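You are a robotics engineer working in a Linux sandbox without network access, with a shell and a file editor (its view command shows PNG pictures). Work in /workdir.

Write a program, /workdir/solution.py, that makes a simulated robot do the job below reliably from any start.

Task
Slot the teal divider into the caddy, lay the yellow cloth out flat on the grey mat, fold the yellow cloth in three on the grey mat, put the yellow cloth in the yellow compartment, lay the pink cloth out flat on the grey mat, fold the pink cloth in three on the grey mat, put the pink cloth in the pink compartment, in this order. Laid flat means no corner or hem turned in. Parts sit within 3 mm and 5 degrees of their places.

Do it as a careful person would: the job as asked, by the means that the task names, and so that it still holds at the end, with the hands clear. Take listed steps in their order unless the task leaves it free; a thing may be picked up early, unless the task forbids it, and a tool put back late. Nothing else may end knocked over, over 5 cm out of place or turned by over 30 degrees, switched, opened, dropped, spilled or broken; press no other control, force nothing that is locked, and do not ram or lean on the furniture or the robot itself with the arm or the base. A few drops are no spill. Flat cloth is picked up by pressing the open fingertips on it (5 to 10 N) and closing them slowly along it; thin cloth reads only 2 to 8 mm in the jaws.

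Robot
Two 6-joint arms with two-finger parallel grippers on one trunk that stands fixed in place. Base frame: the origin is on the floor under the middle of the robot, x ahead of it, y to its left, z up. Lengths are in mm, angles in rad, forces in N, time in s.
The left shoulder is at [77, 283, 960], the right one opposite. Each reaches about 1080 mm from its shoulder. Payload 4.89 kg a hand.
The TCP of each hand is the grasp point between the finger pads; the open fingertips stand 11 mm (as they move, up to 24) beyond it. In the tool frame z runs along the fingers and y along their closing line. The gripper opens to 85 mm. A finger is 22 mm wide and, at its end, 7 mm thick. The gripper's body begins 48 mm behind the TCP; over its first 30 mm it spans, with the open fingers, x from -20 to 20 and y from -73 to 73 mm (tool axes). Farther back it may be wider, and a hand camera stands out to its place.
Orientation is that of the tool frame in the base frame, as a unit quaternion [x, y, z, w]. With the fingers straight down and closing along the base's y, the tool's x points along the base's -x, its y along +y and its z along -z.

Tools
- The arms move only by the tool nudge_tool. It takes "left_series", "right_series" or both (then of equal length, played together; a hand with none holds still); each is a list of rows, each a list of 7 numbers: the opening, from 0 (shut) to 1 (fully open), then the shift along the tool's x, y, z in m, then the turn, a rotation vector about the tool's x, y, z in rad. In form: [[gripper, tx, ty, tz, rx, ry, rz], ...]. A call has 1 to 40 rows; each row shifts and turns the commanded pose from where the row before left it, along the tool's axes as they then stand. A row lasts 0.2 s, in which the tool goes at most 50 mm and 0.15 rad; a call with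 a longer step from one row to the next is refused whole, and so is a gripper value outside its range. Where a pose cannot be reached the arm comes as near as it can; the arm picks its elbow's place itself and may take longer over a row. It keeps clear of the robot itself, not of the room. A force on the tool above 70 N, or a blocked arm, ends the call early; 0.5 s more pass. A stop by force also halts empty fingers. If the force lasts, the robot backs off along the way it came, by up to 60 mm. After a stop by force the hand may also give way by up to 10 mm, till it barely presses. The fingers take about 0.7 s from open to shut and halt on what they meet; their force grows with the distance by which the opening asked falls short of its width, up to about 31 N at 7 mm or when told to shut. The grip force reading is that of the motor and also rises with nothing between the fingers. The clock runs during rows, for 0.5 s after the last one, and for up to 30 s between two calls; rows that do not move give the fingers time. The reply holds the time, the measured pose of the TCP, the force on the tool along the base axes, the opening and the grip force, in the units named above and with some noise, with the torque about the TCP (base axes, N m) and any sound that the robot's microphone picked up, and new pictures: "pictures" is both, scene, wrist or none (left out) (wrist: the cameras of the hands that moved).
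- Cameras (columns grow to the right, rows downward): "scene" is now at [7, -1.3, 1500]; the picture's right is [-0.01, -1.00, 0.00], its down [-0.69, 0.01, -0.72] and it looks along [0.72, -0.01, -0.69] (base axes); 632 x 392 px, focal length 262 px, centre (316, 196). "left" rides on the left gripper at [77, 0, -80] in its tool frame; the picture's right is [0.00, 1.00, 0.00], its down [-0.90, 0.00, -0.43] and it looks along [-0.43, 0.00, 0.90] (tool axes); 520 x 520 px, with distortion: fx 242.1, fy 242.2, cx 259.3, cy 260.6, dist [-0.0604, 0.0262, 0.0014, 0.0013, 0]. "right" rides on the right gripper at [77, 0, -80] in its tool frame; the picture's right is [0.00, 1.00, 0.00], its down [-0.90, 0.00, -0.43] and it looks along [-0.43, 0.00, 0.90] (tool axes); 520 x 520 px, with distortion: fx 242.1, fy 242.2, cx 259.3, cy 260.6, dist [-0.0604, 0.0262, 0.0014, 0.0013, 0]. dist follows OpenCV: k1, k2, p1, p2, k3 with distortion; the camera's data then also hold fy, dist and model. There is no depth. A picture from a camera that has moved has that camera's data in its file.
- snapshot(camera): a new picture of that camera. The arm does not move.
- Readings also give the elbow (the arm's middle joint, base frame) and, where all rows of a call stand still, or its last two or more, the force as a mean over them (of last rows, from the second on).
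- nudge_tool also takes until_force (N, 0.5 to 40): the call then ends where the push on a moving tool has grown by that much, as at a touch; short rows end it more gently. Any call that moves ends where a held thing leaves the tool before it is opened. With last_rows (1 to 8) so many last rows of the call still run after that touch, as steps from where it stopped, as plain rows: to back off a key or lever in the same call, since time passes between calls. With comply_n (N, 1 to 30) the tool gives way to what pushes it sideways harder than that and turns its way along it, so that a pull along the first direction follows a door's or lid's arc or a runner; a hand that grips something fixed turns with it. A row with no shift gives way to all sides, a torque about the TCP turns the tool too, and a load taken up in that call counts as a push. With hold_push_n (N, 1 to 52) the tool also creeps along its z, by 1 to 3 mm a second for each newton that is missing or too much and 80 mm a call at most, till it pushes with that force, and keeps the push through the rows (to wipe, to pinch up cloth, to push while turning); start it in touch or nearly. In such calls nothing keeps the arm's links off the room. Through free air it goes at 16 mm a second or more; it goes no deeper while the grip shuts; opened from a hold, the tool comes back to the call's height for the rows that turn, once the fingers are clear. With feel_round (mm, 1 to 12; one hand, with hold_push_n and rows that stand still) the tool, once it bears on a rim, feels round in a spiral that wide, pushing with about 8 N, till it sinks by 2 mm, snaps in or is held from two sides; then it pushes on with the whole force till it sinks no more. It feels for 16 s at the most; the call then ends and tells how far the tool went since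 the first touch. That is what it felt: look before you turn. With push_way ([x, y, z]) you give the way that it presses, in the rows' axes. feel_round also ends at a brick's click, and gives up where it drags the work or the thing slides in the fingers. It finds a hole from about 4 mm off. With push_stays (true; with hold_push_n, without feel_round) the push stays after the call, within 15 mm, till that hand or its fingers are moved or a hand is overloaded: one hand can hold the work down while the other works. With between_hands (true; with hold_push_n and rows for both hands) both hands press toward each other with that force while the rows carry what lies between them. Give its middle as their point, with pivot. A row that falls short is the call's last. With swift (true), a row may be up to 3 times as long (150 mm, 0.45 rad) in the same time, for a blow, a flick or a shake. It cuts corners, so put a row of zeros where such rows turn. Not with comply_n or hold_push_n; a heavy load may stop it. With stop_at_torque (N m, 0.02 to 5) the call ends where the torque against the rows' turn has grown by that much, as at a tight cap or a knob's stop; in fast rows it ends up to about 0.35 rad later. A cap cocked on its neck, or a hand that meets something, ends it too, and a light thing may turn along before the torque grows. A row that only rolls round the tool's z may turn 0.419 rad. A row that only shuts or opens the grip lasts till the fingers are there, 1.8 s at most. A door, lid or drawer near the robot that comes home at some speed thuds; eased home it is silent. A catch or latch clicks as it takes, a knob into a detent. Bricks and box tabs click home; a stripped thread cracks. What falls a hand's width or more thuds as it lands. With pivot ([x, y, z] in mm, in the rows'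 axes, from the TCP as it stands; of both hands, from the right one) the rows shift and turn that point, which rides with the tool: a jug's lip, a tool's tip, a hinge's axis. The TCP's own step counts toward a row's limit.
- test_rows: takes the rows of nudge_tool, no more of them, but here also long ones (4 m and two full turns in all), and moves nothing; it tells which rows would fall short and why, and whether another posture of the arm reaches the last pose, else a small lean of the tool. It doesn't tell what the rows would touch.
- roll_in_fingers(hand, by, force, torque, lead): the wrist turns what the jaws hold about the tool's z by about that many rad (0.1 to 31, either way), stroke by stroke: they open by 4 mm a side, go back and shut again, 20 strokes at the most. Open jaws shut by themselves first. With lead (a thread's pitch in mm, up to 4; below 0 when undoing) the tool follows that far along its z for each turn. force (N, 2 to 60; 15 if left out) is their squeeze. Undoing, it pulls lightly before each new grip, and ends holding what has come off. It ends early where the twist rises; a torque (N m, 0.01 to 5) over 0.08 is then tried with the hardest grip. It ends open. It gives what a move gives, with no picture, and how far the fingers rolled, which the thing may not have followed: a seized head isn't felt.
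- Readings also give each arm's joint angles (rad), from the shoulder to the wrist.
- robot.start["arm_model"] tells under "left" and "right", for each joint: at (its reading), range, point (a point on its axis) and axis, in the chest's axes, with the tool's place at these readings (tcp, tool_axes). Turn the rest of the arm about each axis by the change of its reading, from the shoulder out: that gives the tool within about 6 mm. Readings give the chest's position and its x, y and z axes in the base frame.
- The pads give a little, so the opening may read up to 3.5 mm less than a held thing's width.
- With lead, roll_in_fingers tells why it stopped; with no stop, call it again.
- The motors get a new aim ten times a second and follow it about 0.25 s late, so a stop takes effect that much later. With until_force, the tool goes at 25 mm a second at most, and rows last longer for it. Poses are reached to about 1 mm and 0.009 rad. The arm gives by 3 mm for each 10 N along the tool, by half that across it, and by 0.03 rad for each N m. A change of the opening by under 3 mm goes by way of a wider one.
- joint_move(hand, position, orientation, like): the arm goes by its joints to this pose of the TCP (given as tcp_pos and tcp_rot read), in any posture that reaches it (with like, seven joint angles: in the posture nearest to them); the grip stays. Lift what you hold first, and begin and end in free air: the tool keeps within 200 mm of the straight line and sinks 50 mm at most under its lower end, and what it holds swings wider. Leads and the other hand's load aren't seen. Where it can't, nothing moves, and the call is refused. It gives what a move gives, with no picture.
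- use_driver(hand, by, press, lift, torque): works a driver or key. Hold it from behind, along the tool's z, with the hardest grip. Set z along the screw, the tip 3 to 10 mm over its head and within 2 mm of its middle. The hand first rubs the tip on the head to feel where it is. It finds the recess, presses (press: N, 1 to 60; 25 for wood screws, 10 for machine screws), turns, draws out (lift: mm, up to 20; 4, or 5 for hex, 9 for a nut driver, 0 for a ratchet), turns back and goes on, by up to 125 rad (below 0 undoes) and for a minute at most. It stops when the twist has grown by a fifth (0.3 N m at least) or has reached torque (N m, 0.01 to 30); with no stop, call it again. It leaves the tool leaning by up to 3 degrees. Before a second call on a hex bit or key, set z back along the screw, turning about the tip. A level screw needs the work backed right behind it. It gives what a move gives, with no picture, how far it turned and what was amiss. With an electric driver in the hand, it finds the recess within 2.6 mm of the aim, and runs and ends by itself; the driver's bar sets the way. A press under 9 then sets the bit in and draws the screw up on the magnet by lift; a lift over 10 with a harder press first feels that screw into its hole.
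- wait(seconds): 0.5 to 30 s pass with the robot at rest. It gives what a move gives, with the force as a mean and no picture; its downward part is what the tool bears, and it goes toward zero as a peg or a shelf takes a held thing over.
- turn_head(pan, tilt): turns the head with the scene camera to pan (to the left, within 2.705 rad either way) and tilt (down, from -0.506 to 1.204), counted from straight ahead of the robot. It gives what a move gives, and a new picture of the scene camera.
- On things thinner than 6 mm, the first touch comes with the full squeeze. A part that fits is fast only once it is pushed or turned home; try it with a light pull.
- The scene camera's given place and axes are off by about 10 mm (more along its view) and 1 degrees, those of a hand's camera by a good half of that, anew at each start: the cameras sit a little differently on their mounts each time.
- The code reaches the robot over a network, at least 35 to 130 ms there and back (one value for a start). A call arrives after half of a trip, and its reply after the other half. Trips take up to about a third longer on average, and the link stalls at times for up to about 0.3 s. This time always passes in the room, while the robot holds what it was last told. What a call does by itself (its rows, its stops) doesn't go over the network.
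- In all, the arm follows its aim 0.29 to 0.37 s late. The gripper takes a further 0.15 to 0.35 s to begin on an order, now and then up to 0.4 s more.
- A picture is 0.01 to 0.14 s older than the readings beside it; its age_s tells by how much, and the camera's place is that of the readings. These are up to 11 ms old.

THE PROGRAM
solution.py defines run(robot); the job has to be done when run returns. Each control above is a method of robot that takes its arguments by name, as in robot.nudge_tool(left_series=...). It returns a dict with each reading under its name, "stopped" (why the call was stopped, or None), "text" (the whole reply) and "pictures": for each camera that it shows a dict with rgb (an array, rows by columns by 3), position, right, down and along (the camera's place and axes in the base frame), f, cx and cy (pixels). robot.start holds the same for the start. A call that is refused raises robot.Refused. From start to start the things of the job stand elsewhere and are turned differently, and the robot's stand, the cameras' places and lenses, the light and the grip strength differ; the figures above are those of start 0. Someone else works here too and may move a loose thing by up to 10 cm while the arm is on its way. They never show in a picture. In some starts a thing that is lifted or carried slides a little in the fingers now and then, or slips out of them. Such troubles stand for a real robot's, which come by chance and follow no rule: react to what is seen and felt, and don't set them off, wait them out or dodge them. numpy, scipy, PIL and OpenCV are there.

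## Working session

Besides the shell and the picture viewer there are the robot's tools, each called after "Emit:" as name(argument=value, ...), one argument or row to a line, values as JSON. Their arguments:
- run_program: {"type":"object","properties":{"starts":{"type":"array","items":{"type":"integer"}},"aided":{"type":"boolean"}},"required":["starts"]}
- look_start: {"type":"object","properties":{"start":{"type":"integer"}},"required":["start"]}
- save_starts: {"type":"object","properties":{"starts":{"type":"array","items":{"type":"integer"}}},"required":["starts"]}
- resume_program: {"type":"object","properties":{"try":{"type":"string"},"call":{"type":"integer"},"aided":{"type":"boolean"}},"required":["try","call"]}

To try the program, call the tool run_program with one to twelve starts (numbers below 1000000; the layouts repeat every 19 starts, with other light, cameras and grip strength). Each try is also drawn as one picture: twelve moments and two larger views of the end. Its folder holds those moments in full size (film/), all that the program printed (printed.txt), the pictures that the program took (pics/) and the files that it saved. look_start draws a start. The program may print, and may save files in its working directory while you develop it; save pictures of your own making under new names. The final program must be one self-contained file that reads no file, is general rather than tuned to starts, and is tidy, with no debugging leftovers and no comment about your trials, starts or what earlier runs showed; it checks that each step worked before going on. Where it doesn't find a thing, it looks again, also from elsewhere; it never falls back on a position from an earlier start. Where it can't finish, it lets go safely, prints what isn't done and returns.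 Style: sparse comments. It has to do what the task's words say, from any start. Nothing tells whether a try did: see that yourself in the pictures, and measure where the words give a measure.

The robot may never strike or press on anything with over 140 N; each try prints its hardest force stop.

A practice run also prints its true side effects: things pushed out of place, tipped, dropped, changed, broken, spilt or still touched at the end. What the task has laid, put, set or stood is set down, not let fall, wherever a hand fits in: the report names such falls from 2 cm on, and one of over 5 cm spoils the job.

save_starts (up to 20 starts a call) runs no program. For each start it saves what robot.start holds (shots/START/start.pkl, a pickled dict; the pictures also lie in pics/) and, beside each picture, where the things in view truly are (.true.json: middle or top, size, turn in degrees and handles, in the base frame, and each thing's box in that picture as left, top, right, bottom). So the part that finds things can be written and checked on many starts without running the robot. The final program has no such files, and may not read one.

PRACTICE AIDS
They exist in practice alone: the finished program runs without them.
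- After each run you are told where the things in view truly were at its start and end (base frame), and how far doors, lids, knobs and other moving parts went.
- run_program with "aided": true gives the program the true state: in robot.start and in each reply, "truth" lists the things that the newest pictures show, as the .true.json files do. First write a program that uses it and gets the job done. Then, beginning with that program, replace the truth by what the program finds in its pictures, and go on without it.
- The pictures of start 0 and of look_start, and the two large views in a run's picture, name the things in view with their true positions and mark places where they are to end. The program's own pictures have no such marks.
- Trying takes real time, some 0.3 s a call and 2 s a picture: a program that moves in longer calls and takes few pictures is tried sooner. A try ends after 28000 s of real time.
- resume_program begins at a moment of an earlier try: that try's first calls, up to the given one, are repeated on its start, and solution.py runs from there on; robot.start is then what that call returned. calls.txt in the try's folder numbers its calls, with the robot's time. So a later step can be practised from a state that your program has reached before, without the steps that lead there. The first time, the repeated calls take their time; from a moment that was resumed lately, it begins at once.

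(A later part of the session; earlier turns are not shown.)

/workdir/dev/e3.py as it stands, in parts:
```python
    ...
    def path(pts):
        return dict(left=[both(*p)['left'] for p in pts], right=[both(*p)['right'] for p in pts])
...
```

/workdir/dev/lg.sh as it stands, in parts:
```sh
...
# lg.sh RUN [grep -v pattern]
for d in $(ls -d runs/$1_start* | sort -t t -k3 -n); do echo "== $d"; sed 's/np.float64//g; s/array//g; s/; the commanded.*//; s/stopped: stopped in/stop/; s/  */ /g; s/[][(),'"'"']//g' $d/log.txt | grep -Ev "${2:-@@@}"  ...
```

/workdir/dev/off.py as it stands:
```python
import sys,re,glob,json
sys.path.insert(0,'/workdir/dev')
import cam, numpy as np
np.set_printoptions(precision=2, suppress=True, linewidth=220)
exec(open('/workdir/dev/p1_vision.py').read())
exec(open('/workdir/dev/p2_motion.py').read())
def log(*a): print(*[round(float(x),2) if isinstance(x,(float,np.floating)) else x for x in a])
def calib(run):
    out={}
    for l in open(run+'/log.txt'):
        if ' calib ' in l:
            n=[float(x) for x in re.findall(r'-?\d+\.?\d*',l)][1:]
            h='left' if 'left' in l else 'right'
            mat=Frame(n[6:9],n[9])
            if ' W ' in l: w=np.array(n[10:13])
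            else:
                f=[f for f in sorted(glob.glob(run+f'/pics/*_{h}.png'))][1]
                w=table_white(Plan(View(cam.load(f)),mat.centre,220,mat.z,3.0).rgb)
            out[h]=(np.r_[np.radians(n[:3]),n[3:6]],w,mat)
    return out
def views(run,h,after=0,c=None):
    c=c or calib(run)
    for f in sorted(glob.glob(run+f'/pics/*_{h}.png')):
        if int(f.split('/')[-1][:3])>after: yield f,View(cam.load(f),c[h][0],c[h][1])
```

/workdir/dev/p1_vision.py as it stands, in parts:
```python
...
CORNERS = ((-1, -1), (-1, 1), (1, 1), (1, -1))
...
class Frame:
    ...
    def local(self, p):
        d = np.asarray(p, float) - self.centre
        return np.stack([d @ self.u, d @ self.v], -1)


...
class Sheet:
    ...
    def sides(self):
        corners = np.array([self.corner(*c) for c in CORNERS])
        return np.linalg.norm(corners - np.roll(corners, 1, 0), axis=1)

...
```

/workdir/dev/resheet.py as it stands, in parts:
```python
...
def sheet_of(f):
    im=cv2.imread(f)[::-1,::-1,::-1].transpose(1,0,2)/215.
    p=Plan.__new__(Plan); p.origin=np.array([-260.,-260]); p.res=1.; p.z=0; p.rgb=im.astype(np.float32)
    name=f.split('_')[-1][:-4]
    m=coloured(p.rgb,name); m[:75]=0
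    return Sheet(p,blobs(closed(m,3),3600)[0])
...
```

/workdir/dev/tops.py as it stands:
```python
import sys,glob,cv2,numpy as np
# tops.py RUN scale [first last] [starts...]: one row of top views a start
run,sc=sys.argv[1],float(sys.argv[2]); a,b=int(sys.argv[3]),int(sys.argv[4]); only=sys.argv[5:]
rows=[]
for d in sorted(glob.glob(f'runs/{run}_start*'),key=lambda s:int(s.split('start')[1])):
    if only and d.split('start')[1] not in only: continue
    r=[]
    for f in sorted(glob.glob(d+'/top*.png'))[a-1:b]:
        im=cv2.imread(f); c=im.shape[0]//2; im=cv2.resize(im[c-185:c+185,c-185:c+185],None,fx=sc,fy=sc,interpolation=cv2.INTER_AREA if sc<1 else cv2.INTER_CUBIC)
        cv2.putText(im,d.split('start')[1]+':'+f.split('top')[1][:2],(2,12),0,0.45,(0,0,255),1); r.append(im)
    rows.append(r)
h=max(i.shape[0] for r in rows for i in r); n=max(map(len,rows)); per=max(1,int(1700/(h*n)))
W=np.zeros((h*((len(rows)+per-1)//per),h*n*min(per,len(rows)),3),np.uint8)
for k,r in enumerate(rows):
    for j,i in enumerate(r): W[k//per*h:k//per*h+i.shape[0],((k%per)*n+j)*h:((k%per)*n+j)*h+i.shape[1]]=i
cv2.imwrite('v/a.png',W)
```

```bash
cd /workdir && for s in 23 31; do echo == $s; sed 's/np.float64//g; s/array//g; s/; the commanded.*//; s/  */ /g; s/[][(),'"'"']//g' runs/020_start$s/log.txt | grep -Ev "touch|take|unmoved|fit_caddy|seen" | cut -c1-170; done; ls runs/020_start23 runs/020_start23/pics | head -120
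```

```text
== 23
 0.0 VARIANT {tilt: 0 step: 22 gap: 38 fix: 1}
 16.0 calib left -0.18 0.11 0.52  1.29 2.58 -5.52 610.51 -74.49 740.99 0.01
 31.6 calib right 0.07 0.16 0.18 0.37 6.47 7.61 610.34 -75.5 740.51 0.02
 50.6 standing  845.07 -175.88 767.01 82.08 302.19
 60.2 closed 4.6 -0.15 -0.2 0.  0.0 0.02 -0.05
 79.8 far 17.64 -9.92  0.5 0.4 -0.4 0.02 -0.01 0.03
 81.2 wall -3.5 -0.1 -0.5 0.02 0.02 0.01
 89.6 near -10.62 -16.08  3.5 -1.2 0.7 -0.03 0.04 0.0
 92.1 stopped: stopped in row 8 right hand: the force on the tool changed by as much as was asked
 94.0 down -0.49 0.35 -0.86  1.35 -0.27 9.82 0.02 0.12 -0.03
 110.2 far  12.76 -11.67  0.9 -0.7 -1.3 0.01 0.01 0.01
 111.7 wall -2.3 0.4 -0.9 0.01 0.01 -0.02
 120.0 near -13.46 -20.02 2.1 0.3 0.8 -0.01 -0.01 0.01
 122.3 stopped: stopped in row 8 right hand: the force on the tool changed by as much as was asked
 124.2 down -2.97 1.85 -0.66  0.33 0.19 10.66 0.01 0.11 0.0
 131.0 seated True
 140.2 SHEET 1 -49. 330. 3 size 192. 188. side 172 ang 148 82 94 90 sides 160. 173. 159. 185. top 46.0
 154.1 pinched left 1.9 right 1.5
 161.4 stopped: stopped in row 8 right hand: the force on the tool changed by as much as was asked
 161.4 span 178.61
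 178.3 SHEET 2  22. -15. 0 size 266. 267. side 251 ang 94 86 82 129 sides 248. 258. 250. 239. top 13.0
 193.9 SHEET 3 -14. -2. 0 size 266. 269. side 255 ang 90 90 82 125 sides 256. 260. 257. 246. top 9.0
 209.5 SHEET 4 15. -5. 0 size 268. 269. side 257 ang 94 95 86 115 sides 256. 259. 256. 258. top 4.0
 224.4 SHEET 5 -12. -1. 0 size 266. 269. side 257 ang 90 85 82 115 sides 257. 261. 256. 256. top 5.0
 239.6 SHEET 6 17. 3. -4 size 266. 272. side 256 ang 98 94 82 111 sides 254. 259. 255. 259. top 4.0
 254.7 SHEET 7 -12. 0. 1 size 265. 270. side 257 ang 98 90 86 115 sides 255. 260. 255. 258. top 4.0
 270.1 SHEET 8 19. -2. -1 size 270. 270. side 257 ang 98 90 86 111 sides 253. 261. 256. 257. top 5.0
 284.1 pinched left 2.0 right 1.8
 289.3 stopped: stopped in row 3 right hand: the force on the tool changed by as much as was asked
 289.3 span 230.76
 306.5 SHEET 9 -19. -1. 1 size 259. 269. side 252 ang 102 101 82 130 sides 256. 253. 251. 252. top 17.0
 322.1 SHEET 10 11. 4. -4 size 263. 272. side 255 ang 102 102 82 111 sides 249. 255. 253. 260. top 6.0
 337.1 SHEET 11 -12. 2. 1 size 264. 269. side 257 ang 107 98 85 116 sides 254. 259. 255. 255. top 5.0
 353.5 SHEET 12 18. -2. 0 size 265. 269. side 257 ang 105 98 90 115 sides 254. 257. 254. 258. top 4.0
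 368.8 SHEET 13 -12. -0. 0 size 264. 269. side 257 ang 105 102 90 119 sides 255. 259. 254. 255. top 6.0
 384.2 SHEET 14 20. -1. -2 size 265. 270. side 257 ang 102 102 86 115 sides 254. 258. 252. 260. top 4.0
 400.5 SHEET 15 -12. -1. 1 size 265. 268. side 257 ang 102 94 87 115 sides 255. 259. 254. 257. top 5.0
 414.6 pinched left 2.0 right 2.2
 419.8 stopped: stopped in row 3 right hand: the force on the tool changed by as much as was asked
 419.8 span 226.97
 436.8 SHEET 16 -16. -1. 0 size 257. 269. side 253 ang 107 102 90 125 sides 254. 251. 252. 254. top 15.0
 452.1 SHEET 17 12. -0. -2 size 264. 272. side 257 ang 106 101 86 110 sides 254. 256. 252. 258. top 4.0
 467.3 SHEET 18 -13. 1. 1 size 263. 271. side 257 ang 107 95 86 107 sides 251. 259. 253. 261. top 5.0
 480.4 pinched left 2.1 right 1.7
 492.3 SHEET 19 -87. -2. 2 size 110. 283. side 166 ang 111 102 88 123 sides  90. 257. 96. 279. top 18.0
 505.8 pinched left 2.8 right 2.1
 513.0 carried True 2.8 2.1  0.01 -25. 0. 
 519.0 stopped: stopped in row 11 left hand: the force on the tool changed by as much as was asked
 519.0 lowered True False  0.01 -25. 0.  -6.0 111.0 13 -6.0 -110.0 9
 535.6 CADDY 128 -13 121 42 -139 45 -132 -29 31.0
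 551.0 CADDY 122 -12 110 43 -147 29 -126 -39 23.0
 557.4 SHEET 22 122. 338. 2 size 186. 192. side 173 ang 102 94 111 103 sides 176. 166. 178. 151. top 41.0
 570.6 pinched left 1.6 right 1.8
 579.5 stopped: stopped in row 11 left hand: the force on the tool changed by as much as was asked
 579.5 span 202.55
 597.4 SHEET 23 -30. 4. 2 size 258. 268. side 251 ang 107 86 86 94 sides 247. 247. 256. 258. top 12.0
 613.4 SHEET 24 -6. 0. 0 size 262. 272. side 255 ang 106 90 86 94 sides 251. 252. 256. 260. top 5.0
 628.0 SHEET 25 -10. -0. 0 size 264. 270. side 256 ang 107 90 86 90 sides 254. 258. 256. 262. top 6.0
 641.1 pinched left 1.9 right 2.1
 653.4 SHEET 26 -86. 3. -2 size 110. 280. side 166 ang 106 94 82 123 sides  98. 259. 100. 273. top 18.0
 667.1 pinched left 2.0 right 1.7
 676.0 carried True 2.0 1.7  0.01 -25. 0. 
 681.8 stopped: stopped in row 11 left hand: the force on the tool changed by as much as was asked
 681.8 lowered True False  0.01 -25. 0.  -4.0 112.0 14 -1.0 -111.0 10
 698.9 CADDY 123 -14 47 125 -140 106 -118 -31 54.0
 716.0 CADDY 124 -14 47 125 -140 105 -121 -36 53.0
== 31
 0.0 VARIANT {tilt: 3 step: 18 fix: 1}
 15.1 calib left -0.01 -0.42 0.41 7.27 0.8 0.64 709.91 74.76 741.  -0.19
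 30.8 calib right  0.72 0.21 -0.39 -4.63 -0. 14.64 711.06 75.19 740.13 0.2
 47.7 standing 960.09 84.11 766.63 -83.99 299.48
 61.9 closed 4.6  0.1 -0.03 2.96 0.01 0.03 0.02
 81.4 far 14.54 -9.89  0.6 0.7 -0.6 -0.03 0.01 0.0
 82.8 wall -0.7 0.6 0.1 -0.01 0.04 -0.01
 91.1 near -13.69 -16.13  0.5 -0.4 -1.5 0.0 0.02 -0.03
 93.5 stopped: stopped in row 8 right hand: the force on the tool changed by as much as was asked
 95.4 down -1.84 -0.47 -0.32 5.52 0.22 8.33 -0.02 -0.03 0.01
 99.1 seated True
 108.8 SHEET 1 -19. 303. -2 size 195. 188. side 173 ang 141 85 90 90 sides 162. 173. 159. 186. top 46.0
 116.5 stopped: stopped in row 5 right hand: the force on the tool changed by as much as was asked
 122.8 pinched left 2.0 right 1.6
 130.0 stopped: stopped in row 7 left hand: the force on the tool changed by as much as was asked
 130.0 span 146.6
 146.3 SHEET 2 29. -1. 0 size 243. 227. side 215 ang 102 98 91 127 sides 207. 224. 209. 212. top 19.0
 162.1 SHEET 3 -6. 15. 2 size 253. 235. side 227 ang 85 90 94 155 sides 242. 227. 249. 179. top 23.0
 174.3 stopped: stopped in row 13 left hand: the force on the tool passed its limit at 70 N the readings are from after the stop
 179.7 SHEET 4  43. -29. -11 size 260. 223. side 223 ang 132 90 90 170 sides 229. 217. 240. 186. top 23.0
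 196.9 SHEET 5  6. -5. -2 size 256. 243. side 227 ang 79 85 90 113 sides 211. 239. 255. 219. top 22.0
 212.2 SHEET 6  32. -19. 3 size 256. 244. side 235 ang 111 90 86 139 sides 236. 224. 247. 228. top 17.0
 227.6 SHEET 7  4. -13. -1 size 266. 241. side 235 ang 76 86 82 141 sides 237. 235. 254. 228. top 20.0
 243.1 SHEET 8  22. -28. 2 size 261. 266. side 254 ang 103 85 86 141 sides 234. 256. 250. 260. top 10.0
 256.9 stopped: stopped in row 1 right hand: the held thing left the tool
 256.9 pinched left 1.7 right 0.0
 265.6 pinched right 2.2
 270.7 stopped: stopped in row 3 left hand: the force on the tool changed by as much as was asked
 270.7 span 225.59
 287.2 SHEET 9 -18. -4. 0 size 257. 267. side 251 ang 98 94 85 125 sides 255. 252. 252. 246. top 15.0
 302.5 SHEET 10  7. -7. 0 size 263. 267. side 255 ang 102 94 82 106 sides 254. 254. 253. 255. top 5.0
 317.1 SHEET 11 -10. -6. -1 size 262. 266. side 255 ang 98 95 82 111 sides 253. 258. 253. 256. top 5.0
 330.0 pinched left 1.9 right 2.0
 341.8 SHEET 12 -85. -2. -2 size 108. 278. side 165 ang 106 102 85 119 sides  96. 257. 99. 272. top 13.0
 355.3 pinched left 2.0 right 2.0
 362.2 carried True 2.0 2.0  0.07 -25. 0. 
 368.0 stopped: stopped in row 11 left hand: the force on the tool changed by as much as was asked
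 368.0 lowered True False  0.07 -25. 0.  -5.0 110.0 11 -3.0 -109.0 8
 382.9 CADDY 131 -12 130 72 -133 111 -112 -31 40.0
 398.6 CADDY 131 -12 130 72 -133 111 -113 -34 40.0
 406.4 SHEET 15 151. 297. -5 size 190. 195. side 174 ang 99 95 94 105 sides 179. 163. 183. 151. top 40.0
 438.6 SHEET 16  82. 298. -2 size 253. 184. side 204 ang 111 90 94 90 sides 241. 170. 251. 168. top 34.0
 456.2 SHEET 17  83. 297. -2 size 257. 184. side 204 ang 111 90 81 90 sides 241. 171. 255. 169. top 34.0
 488.9 SHEET 18  -9. 304. -2 size 253. 184. side 205 ang 148 115 83 86 sides 233. 173. 231. 180. top 34.0
 497.4 stopped: stopped in row 5 right hand: the force on the tool changed by as much as was asked
 504.5 pinched left 2.0 right 2.4
 511.7 stopped: stopped in row 7 left hand: the force on the tool changed by as much as was asked
 511.7 span 127.82
 529.0 SHEET 19  26. -14. 1 size 253. 227. side 216 ang 111 115 95 90 sides 216. 176. 244. 224. top 18.0
 546.7 SHEET 20  9. -19. 0 size 259. 210. side 217 ang 116 98 99 90 sides 241. 186. 247. 208. top 21.0
 562.0 SHEET 21 32. -8. 2 size 255. 256. side 230 ang 102 99 99 95 sides 243. 185. 253. 254. top 20.0
 577.5 SHEET 22 13. -3. 2 size 258. 253. side 236 ang 116 98 96 95 sides 251. 191. 254. 251. top 14.0
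 592.1 SHEET 23 27. 1. 0 size 258. 261. side 240 ang 119 94 91 95 sides 259. 189. 254. 259. top 20.0
 608.9 SHEET 24 10. 9. 3 size 260. 259. side 243 ang 119 98 94 94 sides 259. 193. 253. 255. top 22.0
 624.4 SHEET 25 26. 4. -1 size 260. 261. side 244 ang 151 98 94 98 sides 251. 202. 255. 259. top 27.0
 638.2 pinched left 2.3 right 1.9
 643.9 stopped: stopped in row 3 left hand: the force on the tool changed by as much as was asked
 643.9 span 229.95
 660.7 SHEET 26 15. -2. 0 size 261. 269. side 252 ang 111 102 90 107 sides 246. 250. 253. 253. top 14.0
 675.5 SHEET 27 -11. -1. 0 size 260. 270. side 255 ang 106 98 90 102 sides 250. 256. 254. 256. top 9.0
 688.4 pinched left 1.5 right 1.9
 700.2 SHEET 28 -84. -1. 0 size 108. 277. side 164 ang 106 102 98 135 sides  97. 255. 96. 267. top 17.0
 714.0 stopped: stopped in row 1 left hand: the held thing left the tool
 714.0 pinched left 0.2 right 1.6
 722.7 pinched left 0.0
 731.4 pinched left 2.4
 739.3 carried True 2.0 1.6  0.07 -25. 0. 
 745.1 stopped: stopped in row 11 left hand: the force on the tool changed by as much as was asked
 745.1 lowered True False  0.07 -25. 0.  -1.0 113.0 13 -5.0 -111.0 10
 761.2 CADDY 128 -3 116 81 -135 107 -118 -26 50.0
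 776.4 CADDY 128 -3 116 82 -134 107 -120 -34 50.0
runs/020_start23:
calls.txt
film
film.png
log.txt
pics
printed.txt
solution.py
top01_yellow.png
top02_yellow.png
top03_yellow.png
top04_yellow.png
top05_yellow.png
top06_yellow.png
top07_yellow.png
top08_yellow.png
top09_yellow.png
top10_yellow.png
top11_yellow.png
top12_yellow.png
top13_yellow.png
top14_yellow.png
top15_yellow.png
top16_yellow.png
top17_yellow.png
top18_yellow.png
top19_yellow.png
top20_caddy.png
top21_caddy.png
top22_pink.png
top23_pink.png
top24_pink.png
top25_pink.png
top26_pink.png
top27_caddy.png
top28_caddy.png

runs/020_start23/pics:
000_left.json
000_left.png
000_right.json
000_right.png
000_scene.json
000_scene.png
002_scene.json
002_scene.png
003_scene.json
003_scene.png
005_left.json
005_left.png
008_left.json
008_left.png
010_left.json
010_left.png
013_left.json
013_left.png
017_right.json
017_right.png
019_right.json
019_right.png
022_right.json
022_right.png
024_right.json
024_right.png
027_scene.json
027_scene.png
028_scene.json
028_scene.png
030_right.json
030_right.png
032_right.json
032_right.png
035_right.json
035_right.png
037_scene.json
037_scene.png
038_scene.json
038_scene.png
040_right.json
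040_right.png
043_right.json
043_right.png
051_right.json
051_right.png
055_left.json
055_left.png
058_left.json
058_left.png
062_left.json
062_left.png
067_left.json
067_left.png
069_left.json
069_left.png
071_left.json
071_left.png
076_left.json
076_left.png
079_left.json
079_left.png
083_left.json
083_left.png
087_left.json
087_left.png
089_left.json
089_left.png
094_left.json
094_left.png
096_left.json
096_left.png
100_scene.json
100_scene.png
101_scene.json
101_scene.png
103_left.json
103_left.png
105_right.json
105_right.png
125_right.json
125_right.png
```

```bash
cd /workdir && python3 dev/tops.py 020 0.5 1 9 23 31 && cp v/a.png v/b.png && python3 dev/tops.py 020 0.5 10 18 23 31 && cp v/a.png v/c.png &&  python3 dev/tops.py 020 0.5 19 30 23 31; python3 -c "
import cv2,numpy as np
ims=[cv2.imread('v/%s.png'%n) for n in 'bca']
w=max(i.shape[1] for i in ims)
cv2.imwrite('v/a.png',np.vstack([np.pad(i,((0,4),(0,w-i.shape[1]),(0,0))) for i in ims]))"
```

```text
(no output)
```

View /workdir/v/a.png

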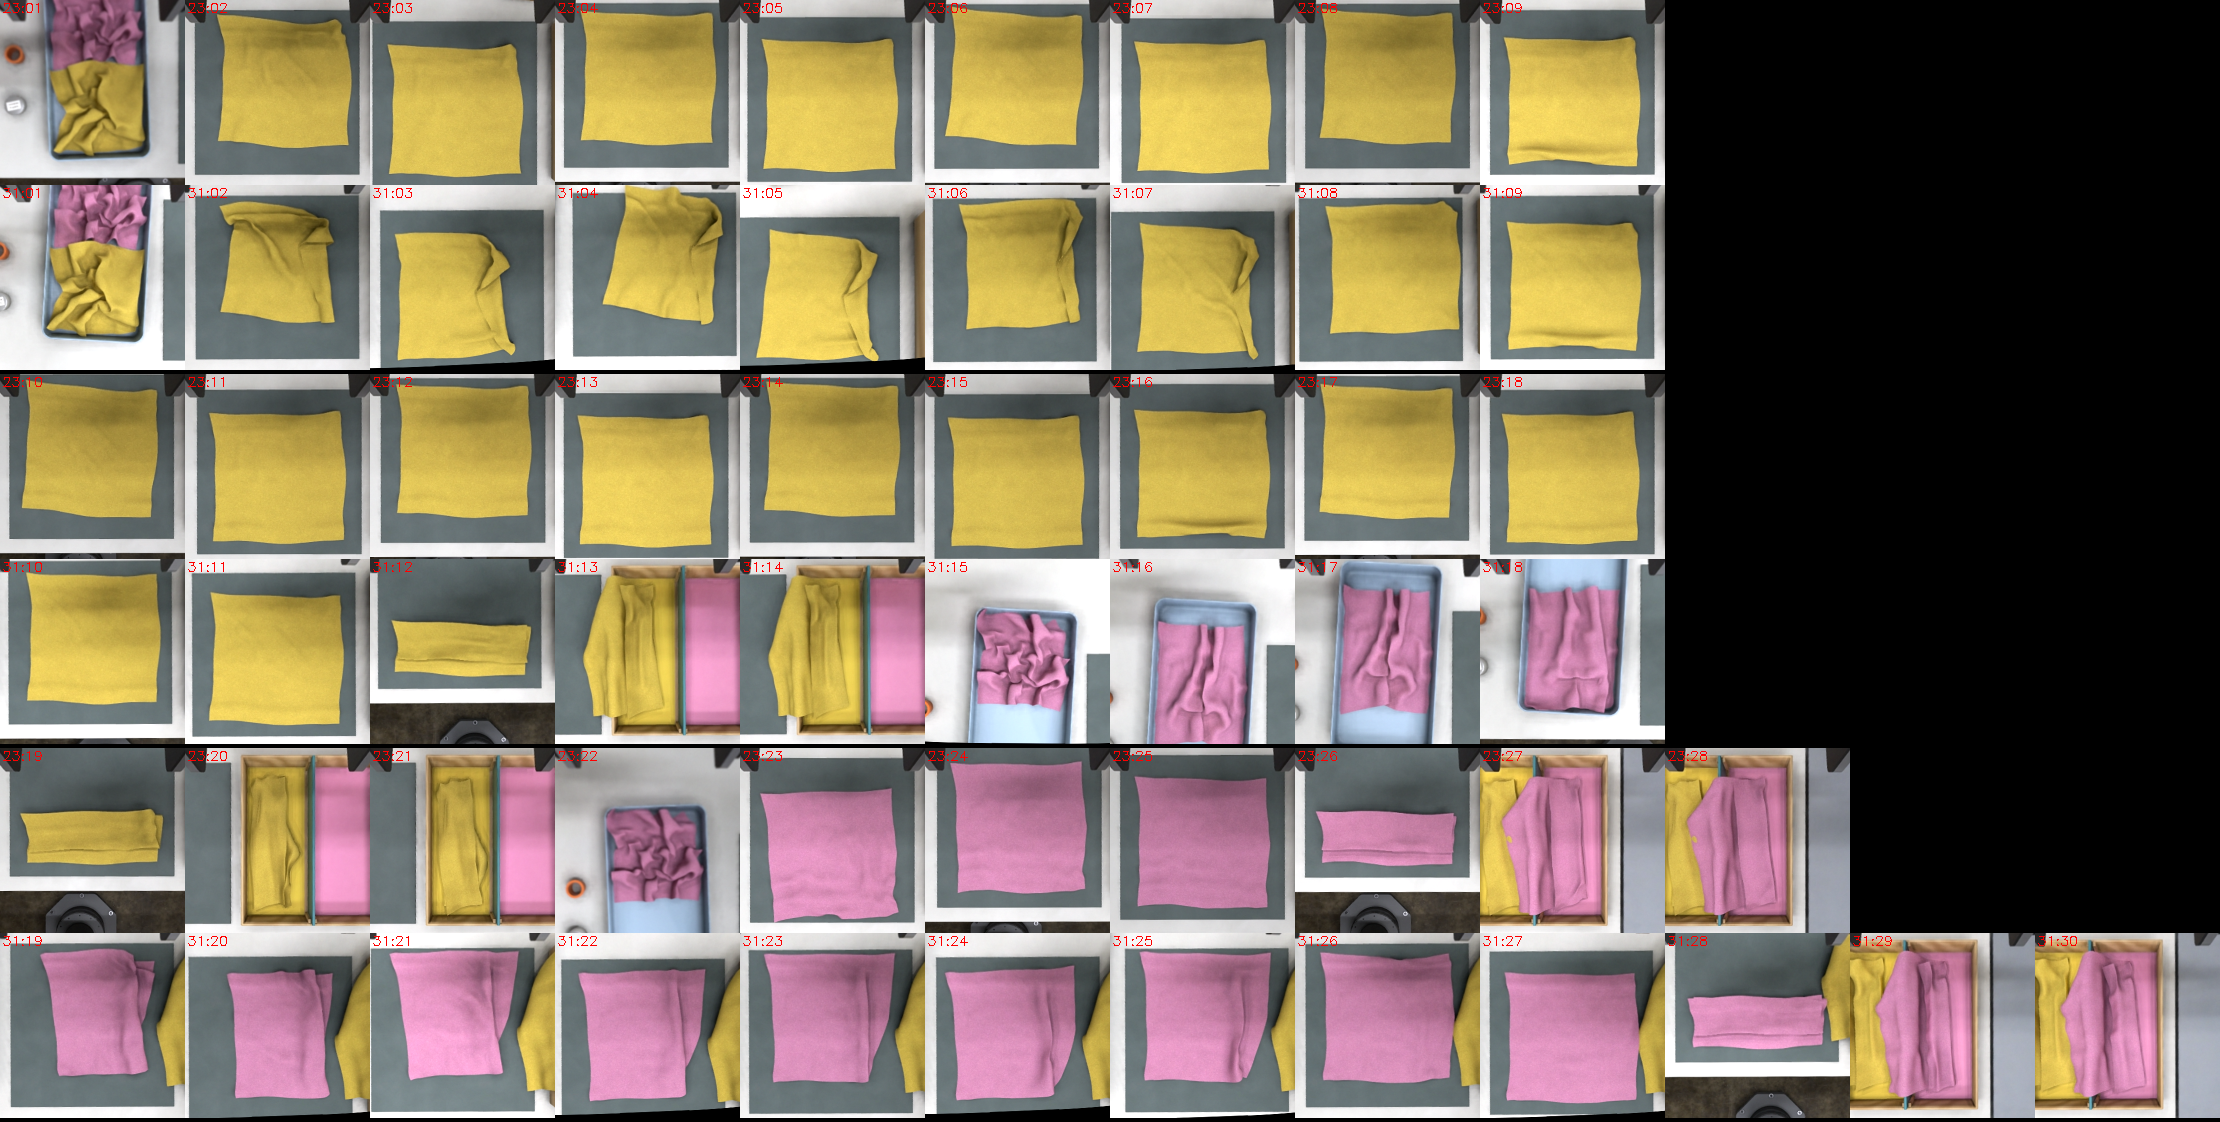

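View /workdir/runs/020_start23/film.png

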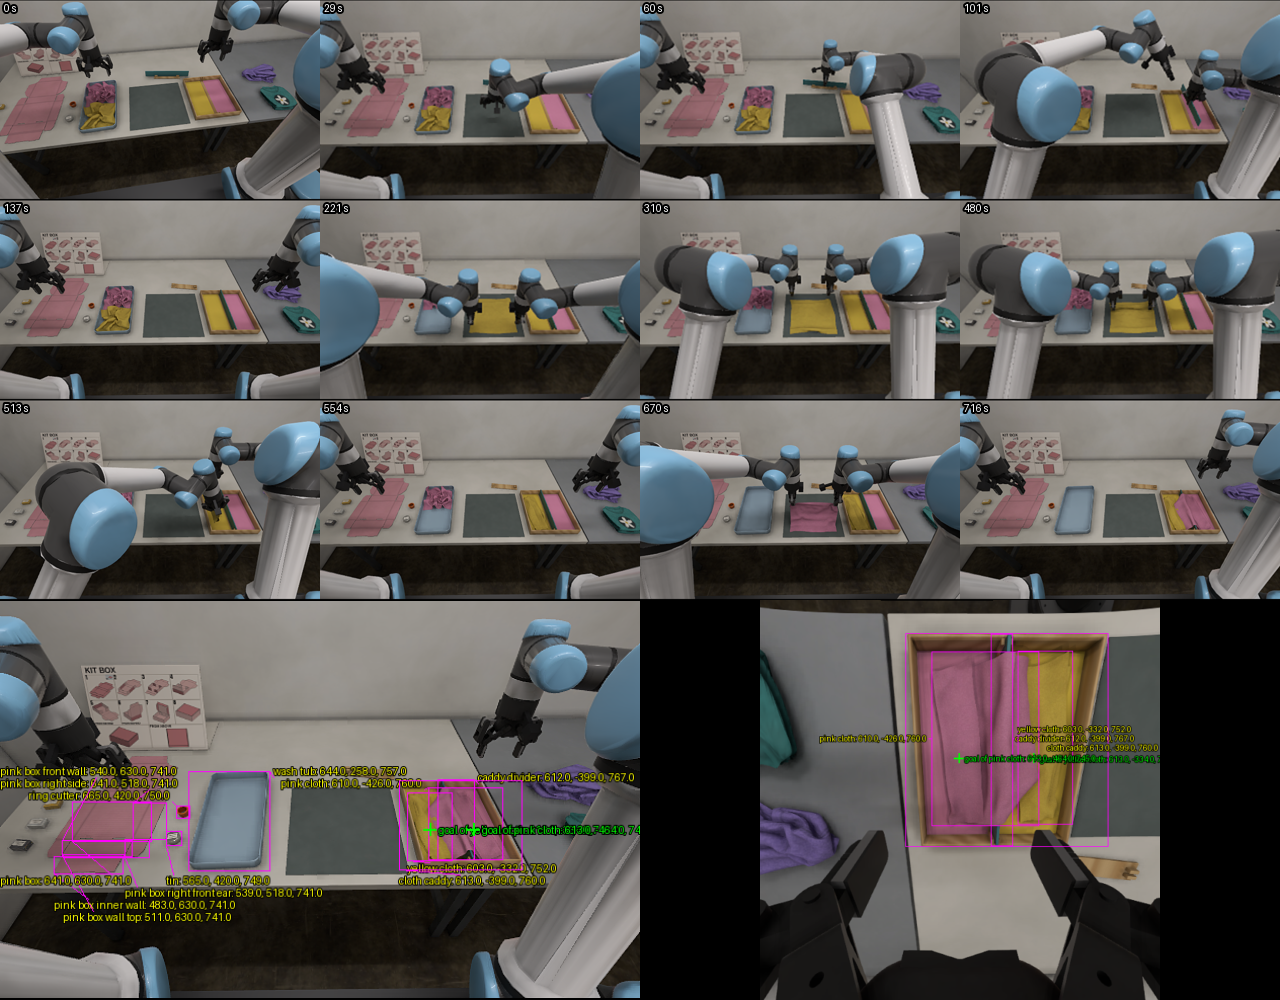

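```bash
cd /workdir && sed 's/np.float64//g; s/array//g; s/; the commanded.*//; s/  */ /g; s/[][(),'"'"']//g' runs/020_start31/log.txt | awk '($1>105 && $1<182) || ($1>400 && $1<512)' | cut -c1-170; sed 's/np.float64//g; s/array//g; s/; the commanded.*//; s/  */ /g; s/[][(),'"'"']//g' runs/020_start23/log.txt | awk '($1>139 && $1<162)' | cut -c1-170; awk '$0 ~ /t=1(6[2-9]|7[0-5])/ || $0 ~ / 1(6[2-9]|7[0-5])\./' runs/020_start31/calls.txt | cut -c1-200 | head; python3 -c "
import cv2,numpy as np
from scipy import ndimage
r=[]
for s,ks in ((23,(2,3,5,7,11,13,18)),(31,(8,9,10,11,19,26,27))):
    row=[]
    for k in ks:
        import glob
        im=cv2.imread(glob.glob(f'runs/020_start{s}/top{k:02d}*')[0])
        row.append(cv2.resize(im[85:185,335:435],None,fx=2.4,fy=2.4,interpolation=cv2.INTER_CUBIC))
    r.append(np.hstack(row))
cv2.imwrite('v/a.png',np.vstack(r))"
```

```text
 108.8 SHEET 1 -19. 303. -2 size 195. 188. side 173 ang 141 85 90 90 sides 162. 173. 159. 186. top 46.0
 108.8 take left 771.53 468.27 748.13 8 -91.23 0. 0. 0.
 108.8 take right 767.53 282.27 748.13 26 73.77  7.27 24.96 0. 
 113.5 unmoved 0.16
 116.5 stopped: stopped in row 5 right hand: the force on the tool changed by as much as was asked
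 119.2 touch 1.02 5.75 -0.8 0.1 7.8 0.04 0.06 -0.03  0.2 -0.9 8.3 0.03 0.06 0.01
 122.8 pinched left 2.0 right 1.6
 130.0 stopped: stopped in row 7 left hand: the force on the tool changed by as much as was asked
 130.0 span 146.6
 146.3 SHEET 2 29. -1. 0 size 243. 227. side 215 ang 102 98 91 127 sides 207. 224. 209. 212. top 19.0
 155.0 touch 0.97 1.57 -0.5 0.1 2.2 0.03 0.01 -0.03 -0.5 -0.3 2.3 -0.03 0.0 0.0
 162.1 SHEET 3 -6. 15. 2 size 253. 235. side 227 ang 85 90 94 155 sides 242. 227. 249. 179. top 23.0
 171.0 touch 1.07 1.07 0.7 0.3 2.2 -0.03 0.0 0.04 -0.6 -0.2 2.4 0.0 0.01 0.0
 174.3 stopped: stopped in row 13 left hand: the force on the tool passed its limit at 70 N the readings are from after the stop
 179.7 SHEET 4  43. -29. -11 size 260. 223. side 223 ang 132 90 90 170 sides 229. 217. 240. 186. top 23.0
 406.4 SHEET 15 151. 297. -5 size 190. 195. side 174 ang 99 95 94 105 sides 179. 163. 183. 151. top 40.0
 406.4 take left 774.57 461.01 748.13 0 -95.29 0. 0. 0.
 406.4 take right 759.57 299.01 748.13 20 69.71 14.56 39.39 0. 
 419.8 touch 0.97 -0.2 0.  2.4 -0.01 -0.03 0.03
 430.9 touch 1.07 -0.3 -0.2 2.  0.04 0.02 0.01
 438.6 SHEET 16  82. 298. -2 size 253. 184. side 204 ang 111 90 94 90 sides 241. 170. 251. 168. top 34.0
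 438.6 take left 919.99 458.66 748.13 8 -93.41 0. 0. 0.
 438.6 take right 909.99 290.66 748.13 28 86.59  3.57 59.89 0. 
 446.1 unmoved 0.07
 448.5 touch  98.92 149.86  0.7 0.6 -0.1 0.03 -0.02 0.03  0.6 -0.5 0.3 -0.05 0.01 0.07
 456.2 SHEET 17  83. 297. -2 size 257. 184. side 204 ang 111 90 81 90 sides 241. 171. 255. 169. top 34.0
 456.2 take left 668.54 466.23 748.13 8 -90.0 0. 0. 0.
 456.2 take right 668.54 295.23 748.13 8 90.0  0. 20. 0.
 468.6 touch 0.97 -0.2 -0.1 2.2 0.01 0.03 0.01
 479.8 touch 0.77 -0.1 -0.2 2.2 -0.01 0.03 0.02
 488.9 SHEET 18  -9. 304. -2 size 253. 184. side 205 ang 148 115 83 86 sides 233. 173. 231. 180. top 34.0
 488.9 take left 819.81 465.5 748.13 8 -90.95 0. 0. 0.
 488.9 take right 816.81 285.5 748.13 36 59.05 19.55 32.59 0. 
 494.5 unmoved 0.19
 497.4 stopped: stopped in row 5 right hand: the force on the tool changed by as much as was asked
 500.1 touch 1.02 7.56 -0.2 0.2 7.4 -0.03 -0.03 -0.01 -0.7 -0.9 7.6 0.1 0.16 0.02
 504.5 pinched left 2.0 right 2.4
 511.7 stopped: stopped in row 7 left hand: the force on the tool changed by as much as was asked
 511.7 span 127.82
 140.2 SHEET 1 -49. 330. 3 size 192. 188. side 172 ang 148 82 94 90 sides 160. 173. 159. 185. top 46.0
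 140.2 take left 632.29 350.66 748.51 8 -85.34 0. 0. 0.
 140.2 take right 647.29 166.66 748.51 8 94.66 0. 0. 0.
 144.1 unmoved 0.14
 149.7 touch 0.65 1.05 -0.9 0.4 7.4 0.01 0.04 -0.04  0.4 -0.7 7.6 -0.08 0.02 -0.03
 154.1 pinched left 1.9 right 1.5
 161.4 stopped: stopped in row 8 right hand: the force on the tool changed by as much as was asked
 161.4 span 178.61
84 162.1 s nudge_tool
85 162.2 s snapshot
86 166.0 s nudge_tool
87 168.7 s nudge_tool
88 171.0 s nudge_tool
89 174.3 s nudge_tool
90 175.6 s nudge_tool
```

View /workdir/v/a.png

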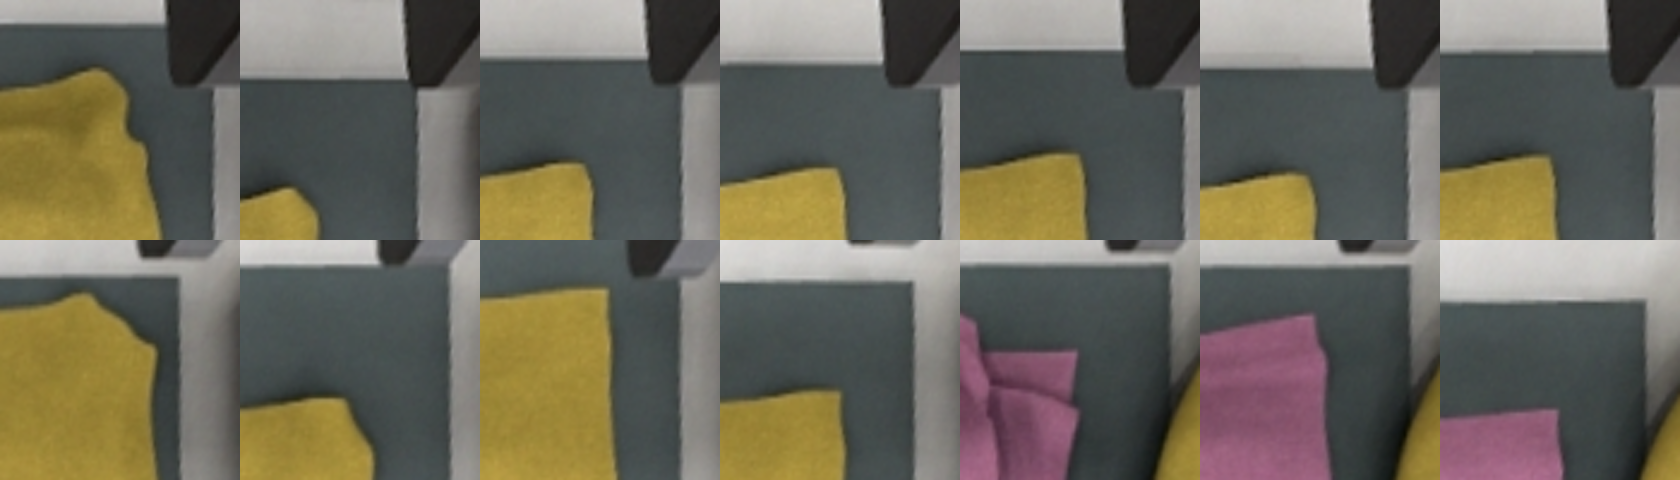

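```bash
cd /workdir && for d in runs/019_start* runs/018_start* runs/017_start*; do echo $d $(grep -E "span|take " $d/log.txt | sed 's/np.float64//g; s/array//g; s/  */ /g; s/[][(),'"'"']//g' | awk '{ if ($2=="span") printf "span %d | ", $3; else printf "%s ", $7}'); done; cat dev/resheet.py; ls runs/019_start0
```

```text
runs/019_start0 0 12 span 180 |
runs/019_start1 0 0 span 187 | 0 0 span 232 |
runs/019_start12 0 16 span 176 | 0 0 span 231 |
runs/019_start13 0 24 span 132 | 2 2 span 176 |
runs/019_start14 0 0 span 160 |
runs/019_start16 0 8 span 151 | 0 16 span 173 |
runs/019_start2 0 10 span 152 | 2 0 span 228 |
runs/019_start4 0 0 span 170 |
runs/019_start5 0 2 span 187 | 0 0 span 232 |
runs/019_start6 0 12 span 144 | 2 0 span 168 |
runs/019_start7 0 8 span 176 |
runs/019_start8 0 0 span 192 |
runs/018_start1 span 89 | span 93 |
runs/018_start11 span 186 | span 178 |
runs/018_start14 span 129 | span 178 |
runs/018_start16 span 180 | span 162 |
runs/018_start4 span 93 | span 139 |
runs/018_start5 span 92 | span 130 |
runs/018_start6 span 176 | span 179 |
runs/018_start8 span 175 | span 188 |
runs/017_start1 span 176 | span 225 |
runs/017_start11 span 184 | span 179 |
runs/017_start14 span 180 | span 188 |
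runs/017_start16 span 175 | span 226 |
runs/017_start4 span 185 | span 226 |
runs/017_start5 span 168 | span 214 |
runs/017_start6 span 175 | span 150 |
runs/017_start8 span 175 | span 182 |
exec(open('/workdir/dev/off.py').read())
import cv2
def sheet_of(f):
    im=cv2.imread(f)[::-1,::-1,::-1].transpose(1,0,2)/215.
    p=Plan.__new__(Plan); p.origin=np.array([-260.,-260]); p.res=1.; p.z=0; p.rgb=im.astype(np.float32)
    name=f.split('_')[-1][:-4]
    m=coloured(p.rgb,name); m[:75]=0
    return Sheet(p,blobs(closed(m,3),3600)[0])
if __name__=='__main__':
  for a in sys.argv[2:]:
    s,k=a.split(':'); sh=sheet_of(glob.glob(f'runs/{sys.argv[1]}_start{s}/top{int(k):02d}*')[0])
    print(a,round(np.sqrt(sh.area)),sh.sides().round(),[round(sh.corner_angle(*c)) for c in CORNERS])
calls.txt
film
film.png
log.txt
pics
printed.txt
solution.py
top01_yellow.png
top02_yellow.png
top03_yellow.png
top04_yellow.png
top05_yellow.png
top06_caddy.png
```

```bash
cd /workdir && cat dev/off.py && cat > /tmp/cg.py <<'EOF'
import sys; sys.argv=['x']
exec(open('/workdir/dev/resheet.py').read().split("if __name__")[0])
def gap(sh,end,side):
    o=sh.outline; k=np.argmax(sh.frame.local(o)@[end,side]); o=np.roll(o,-k,0)[:,:2]
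    lines=[]
    for arm in (o,o[::-1]):
        d=np.linalg.norm(arm-o[0],axis=1); n=np.argmax(d>42)
        p=arm[:n][d[:n]>14]
        c=p.mean(0); w=np.linalg.svd(p-c)[2][0]; w*=np.sign(w@(c-o[0]))
        lines.append((c,w))
    (a,u),(b,v)=lines
    ang=np.degrees(np.arccos(u@v))
    t=np.linalg.lstsq(np.c_[u,-v],b-a,rcond=None)[0]; x=a+t[0]*u
    return ang,np.linalg.norm(o-x,axis=1).min()
import re
for d in sorted(glob.glob('runs/020_start[23][31]')+glob.glob('runs/019_start*')):
    tops={int(l.split()[2]):l.split('top')[1].strip() for l in open(d+'/log.txt') if 'SHEET' in l} if os.path.exists(d+'/log.txt') else {}
    for f in sorted(glob.glob(d+'/top*.png')):
        if 'caddy' in f: continue
        k=int(f.split('top')[1][:2])
        sh=sheet_of(f)
        if np.sqrt(sh.area)<246: continue
        print(d[5:],k,round(np.sqrt(sh.area)),int(sh.sides().min()),' '.join('%3d/%.1f'%gap(sh,*c) for c in CORNERS),tops.get(k))
EOF
sed -i '1i import os' /tmp/cg.py; python3 /tmp/cg.py
```

```text
import sys,re,glob,json
sys.path.insert(0,'/workdir/dev')
import cam, numpy as np
np.set_printoptions(precision=2, suppress=True, linewidth=220)
exec(open('/workdir/dev/p1_vision.py').read())
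exec(open('/workdir/dev/p2_motion.py').read())
def log(*a): print(*[round(float(x),2) if isinstance(x,(float,np.floating)) else x for x in a])
def calib(run):
    out={}
    for l in open(run+'/log.txt'):
        if ' calib ' in l:
            n=[float(x) for x in re.findall(r'-?\d+\.?\d*',l)][1:]
            h='left' if 'left' in l else 'right'
            mat=Frame(n[6:9],n[9])
            if ' W ' in l: w=np.array(n[10:13])
            else:
                f=[f for f in sorted(glob.glob(run+f'/pics/*_{h}.png'))][1]
                w=table_white(Plan(View(cam.load(f)),mat.centre,220,mat.z,3.0).rgb)
            out[h]=(np.r_[np.radians(n[:3]),n[3:6]],w,mat)
    return out
def views(run,h,after=0,c=None):
    c=c or calib(run)
    for f in sorted(glob.glob(run+f'/pics/*_{h}.png')):
        if int(f.split('/')[-1][:3])>after: yield f,View(cam.load(f),c[h][0],c[h][1])
019_start0 2 251 227  88/1.2  85/0.7  72/3.3 114/2.2 [16.0]
019_start0 3 254 244  90/2.0  80/0.6  74/2.8  75/9.5 [12.0]
019_start0 4 255 240  90/1.6  80/0.8  73/1.7  81/12.0 [5.0]
019_start1 2 249 240  90/0.6  87/0.1  77/1.3  88/7.5 [11.0]
019_start14 4 254 253  82/1.7  84/0.9  72/1.3  83/0.7 [5.0]
019_start4 4 247 244  77/3.5  81/1.9  74/0.5  84/1.0 [16.0]
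019_start7 2 247 238  90/0.3  85/0.6  68/1.8  81/6.8 [15.0]
019_start7 3 255 246  88/1.0  83/1.1  72/1.1  75/8.5 [10.0]
019_start7 4 257 255  89/0.9  83/1.4  76/1.1  78/5.3 [5.0]
019_start8 3 253 242  88/1.5  81/0.6  73/3.0  77/3.3 [13.0]
019_start8 4 255 251  92/0.8  83/0.3  72/1.7  80/2.3 [6.0]
020_start23 2 251 237  90/0.2  87/0.9  73/2.1  96/2.8 [13.0]
020_start23 3 255 247  91/0.3  83/0.7  77/1.2  80/6.8 [9.0]
020_start23 4 257 255  90/0.3  83/0.9  72/1.7  79/5.8 [4.0]
020_start23 5 257 254  90/0.3  83/1.2  75/0.9  79/6.1 [5.0]
020_start23 6 257 255  89/0.3  83/1.1  70/2.3  78/6.5 [4.0]
020_start23 7 257 255  88/1.1  84/0.3  72/1.6  78/6.8 [4.0]
020_start23 8 257 253  88/1.0  82/0.8  71/2.3  80/5.2 [5.0]
020_start23 9 252 251  83/3.8  77/4.9  75/1.3  81/7.5 [17.0]
020_start23 10 255 249  88/2.7  82/3.5  72/1.4  80/4.8 [6.0]
020_start23 11 257 254  85/3.9  81/3.0  73/1.9  79/6.2 [5.0]
020_start23 12 257 254  87/2.8  81/2.8  76/1.7  78/6.9 [4.0]
020_start23 13 257 254  86/2.7  78/3.5  76/1.5  78/6.6 [6.0]
020_start23 14 257 253  90/1.2  77/4.6  72/3.0  80/6.1 [4.0]
020_start23 15 257 254  86/2.0  81/3.3  75/2.3  78/6.2 [5.0]
020_start23 16 253 251  83/4.3  84/3.0  74/2.3  80/7.1 [15.0]
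020_start23 17 257 252  88/2.5  85/3.3  75/1.5  79/5.0 [4.0]
020_start23 18 257 251  85/3.5  78/4.5  75/1.6  81/4.5 [5.0]
020_start23 23 251 246  76/6.3  84/0.9  72/2.2  87/0.3 [12.0]
020_start23 24 255 251  82/4.9  85/0.4  71/2.1  84/0.7 [5.0]
020_start23 25 256 254  78/5.2  82/0.5  74/1.3  82/1.7 [6.0]
020_start31 8 254 234  86/2.3  80/0.3  79/0.5 110/6.0 [10.0]
020_start31 9 251 250  84/3.4  75/5.2  77/0.5  78/13.3 [15.0]
020_start31 10 255 253  89/1.9  81/2.4  75/0.5  82/4.4 [5.0]
020_start31 11 255 253  88/2.3  81/2.8  73/1.6  76/6.7 [5.0]
020_start31 26 252 246  97/1.1  77/4.2  68/4.5  77/6.5 [14.0]
020_start31 27 255 250  90/2.1  80/3.4  70/4.1  83/3.7 [9.0]
```

```bash
cd /workdir && grep -h -E "truth|SHEET" runs/019_start0/log.txt runs/019_start7/log.txt | cut -c1-220; ls runs/020_start23/pics | grep -i true | head -3; python3 - <<'EOF'
import cv2,numpy as np,glob
row=[]
for d,k in (('019_start0',3),('019_start0',4),('019_start7',4),('019_start14',4),('020_start23',5),('020_start23',15),('020_start31',10),('020_start31',11)):
    im=cv2.imread(glob.glob(f'runs/{d}/top{k:02d}*')[0])
    row.append(cv2.resize(im[95:175,345:425],None,fx=5,fy=5,interpolation=cv2.INTER_CUBIC))
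cv2.imwrite('v/a.png',np.vstack([np.hstack(row[:4]),np.hstack(row[4:])]))
EOF
```

```text
  41.3 SHEET 1 [-52. 329.] 6 size [194. 190.] side 173 sq [0.8  0.84 0.95 0.93] ends [175. 186.] top [46.0]
  82.6 SHEET 2 [ 32. -26.] 4 size [259. 270.] side 251 sq [0.97 0.97 0.77 0.91] ends [254. 249.] top [16.0]
  98.5 SHEET 3 [-5. -7.] -1 size [265. 268.] side 254 sq [0.97 0.92 0.91 0.92] ends [260. 244.] top [12.0]
 114.1 SHEET 4 [13. -8.] 0 size [263. 269.] side 255 sq [0.97 0.93 0.81 0.89] ends [257. 260.] top [5.0]
 148.3 SHEET 5 [-62.  -5.] 0 size [103. 275.] side 158 sq [0.95 0.96 0.72 0.91] ends [262. 263.] top [16.0]
  43.9 SHEET 1 [ 41. 332.] -19 size [193. 189.] side 172 sq [0.79 0.83 0.95 0.94] ends [174. 186.] top [46.0]
  84.8 SHEET 2 [ 31. -17.] 1 size [254. 268.] side 247 sq [0.97 0.95 0.9  0.85] ends [260. 240.] top [15.0]
 101.0 SHEET 3 [-3. -5.] -1 size [267. 267.] side 255 sq [0.96 0.95 0.92 0.87] ends [259. 246.] top [10.0]
 115.7 SHEET 4 [10. -5.] -1 size [266. 269.] side 257 sq [0.97 0.95 0.95 0.89] ends [258. 259.] top [5.0]
 149.0 SHEET 5 [-66.  -2.] 0 size [105. 281.] side 161 sq [0.84 0.95 0.88 0.88] ends [261. 270.] top [16.0]
```

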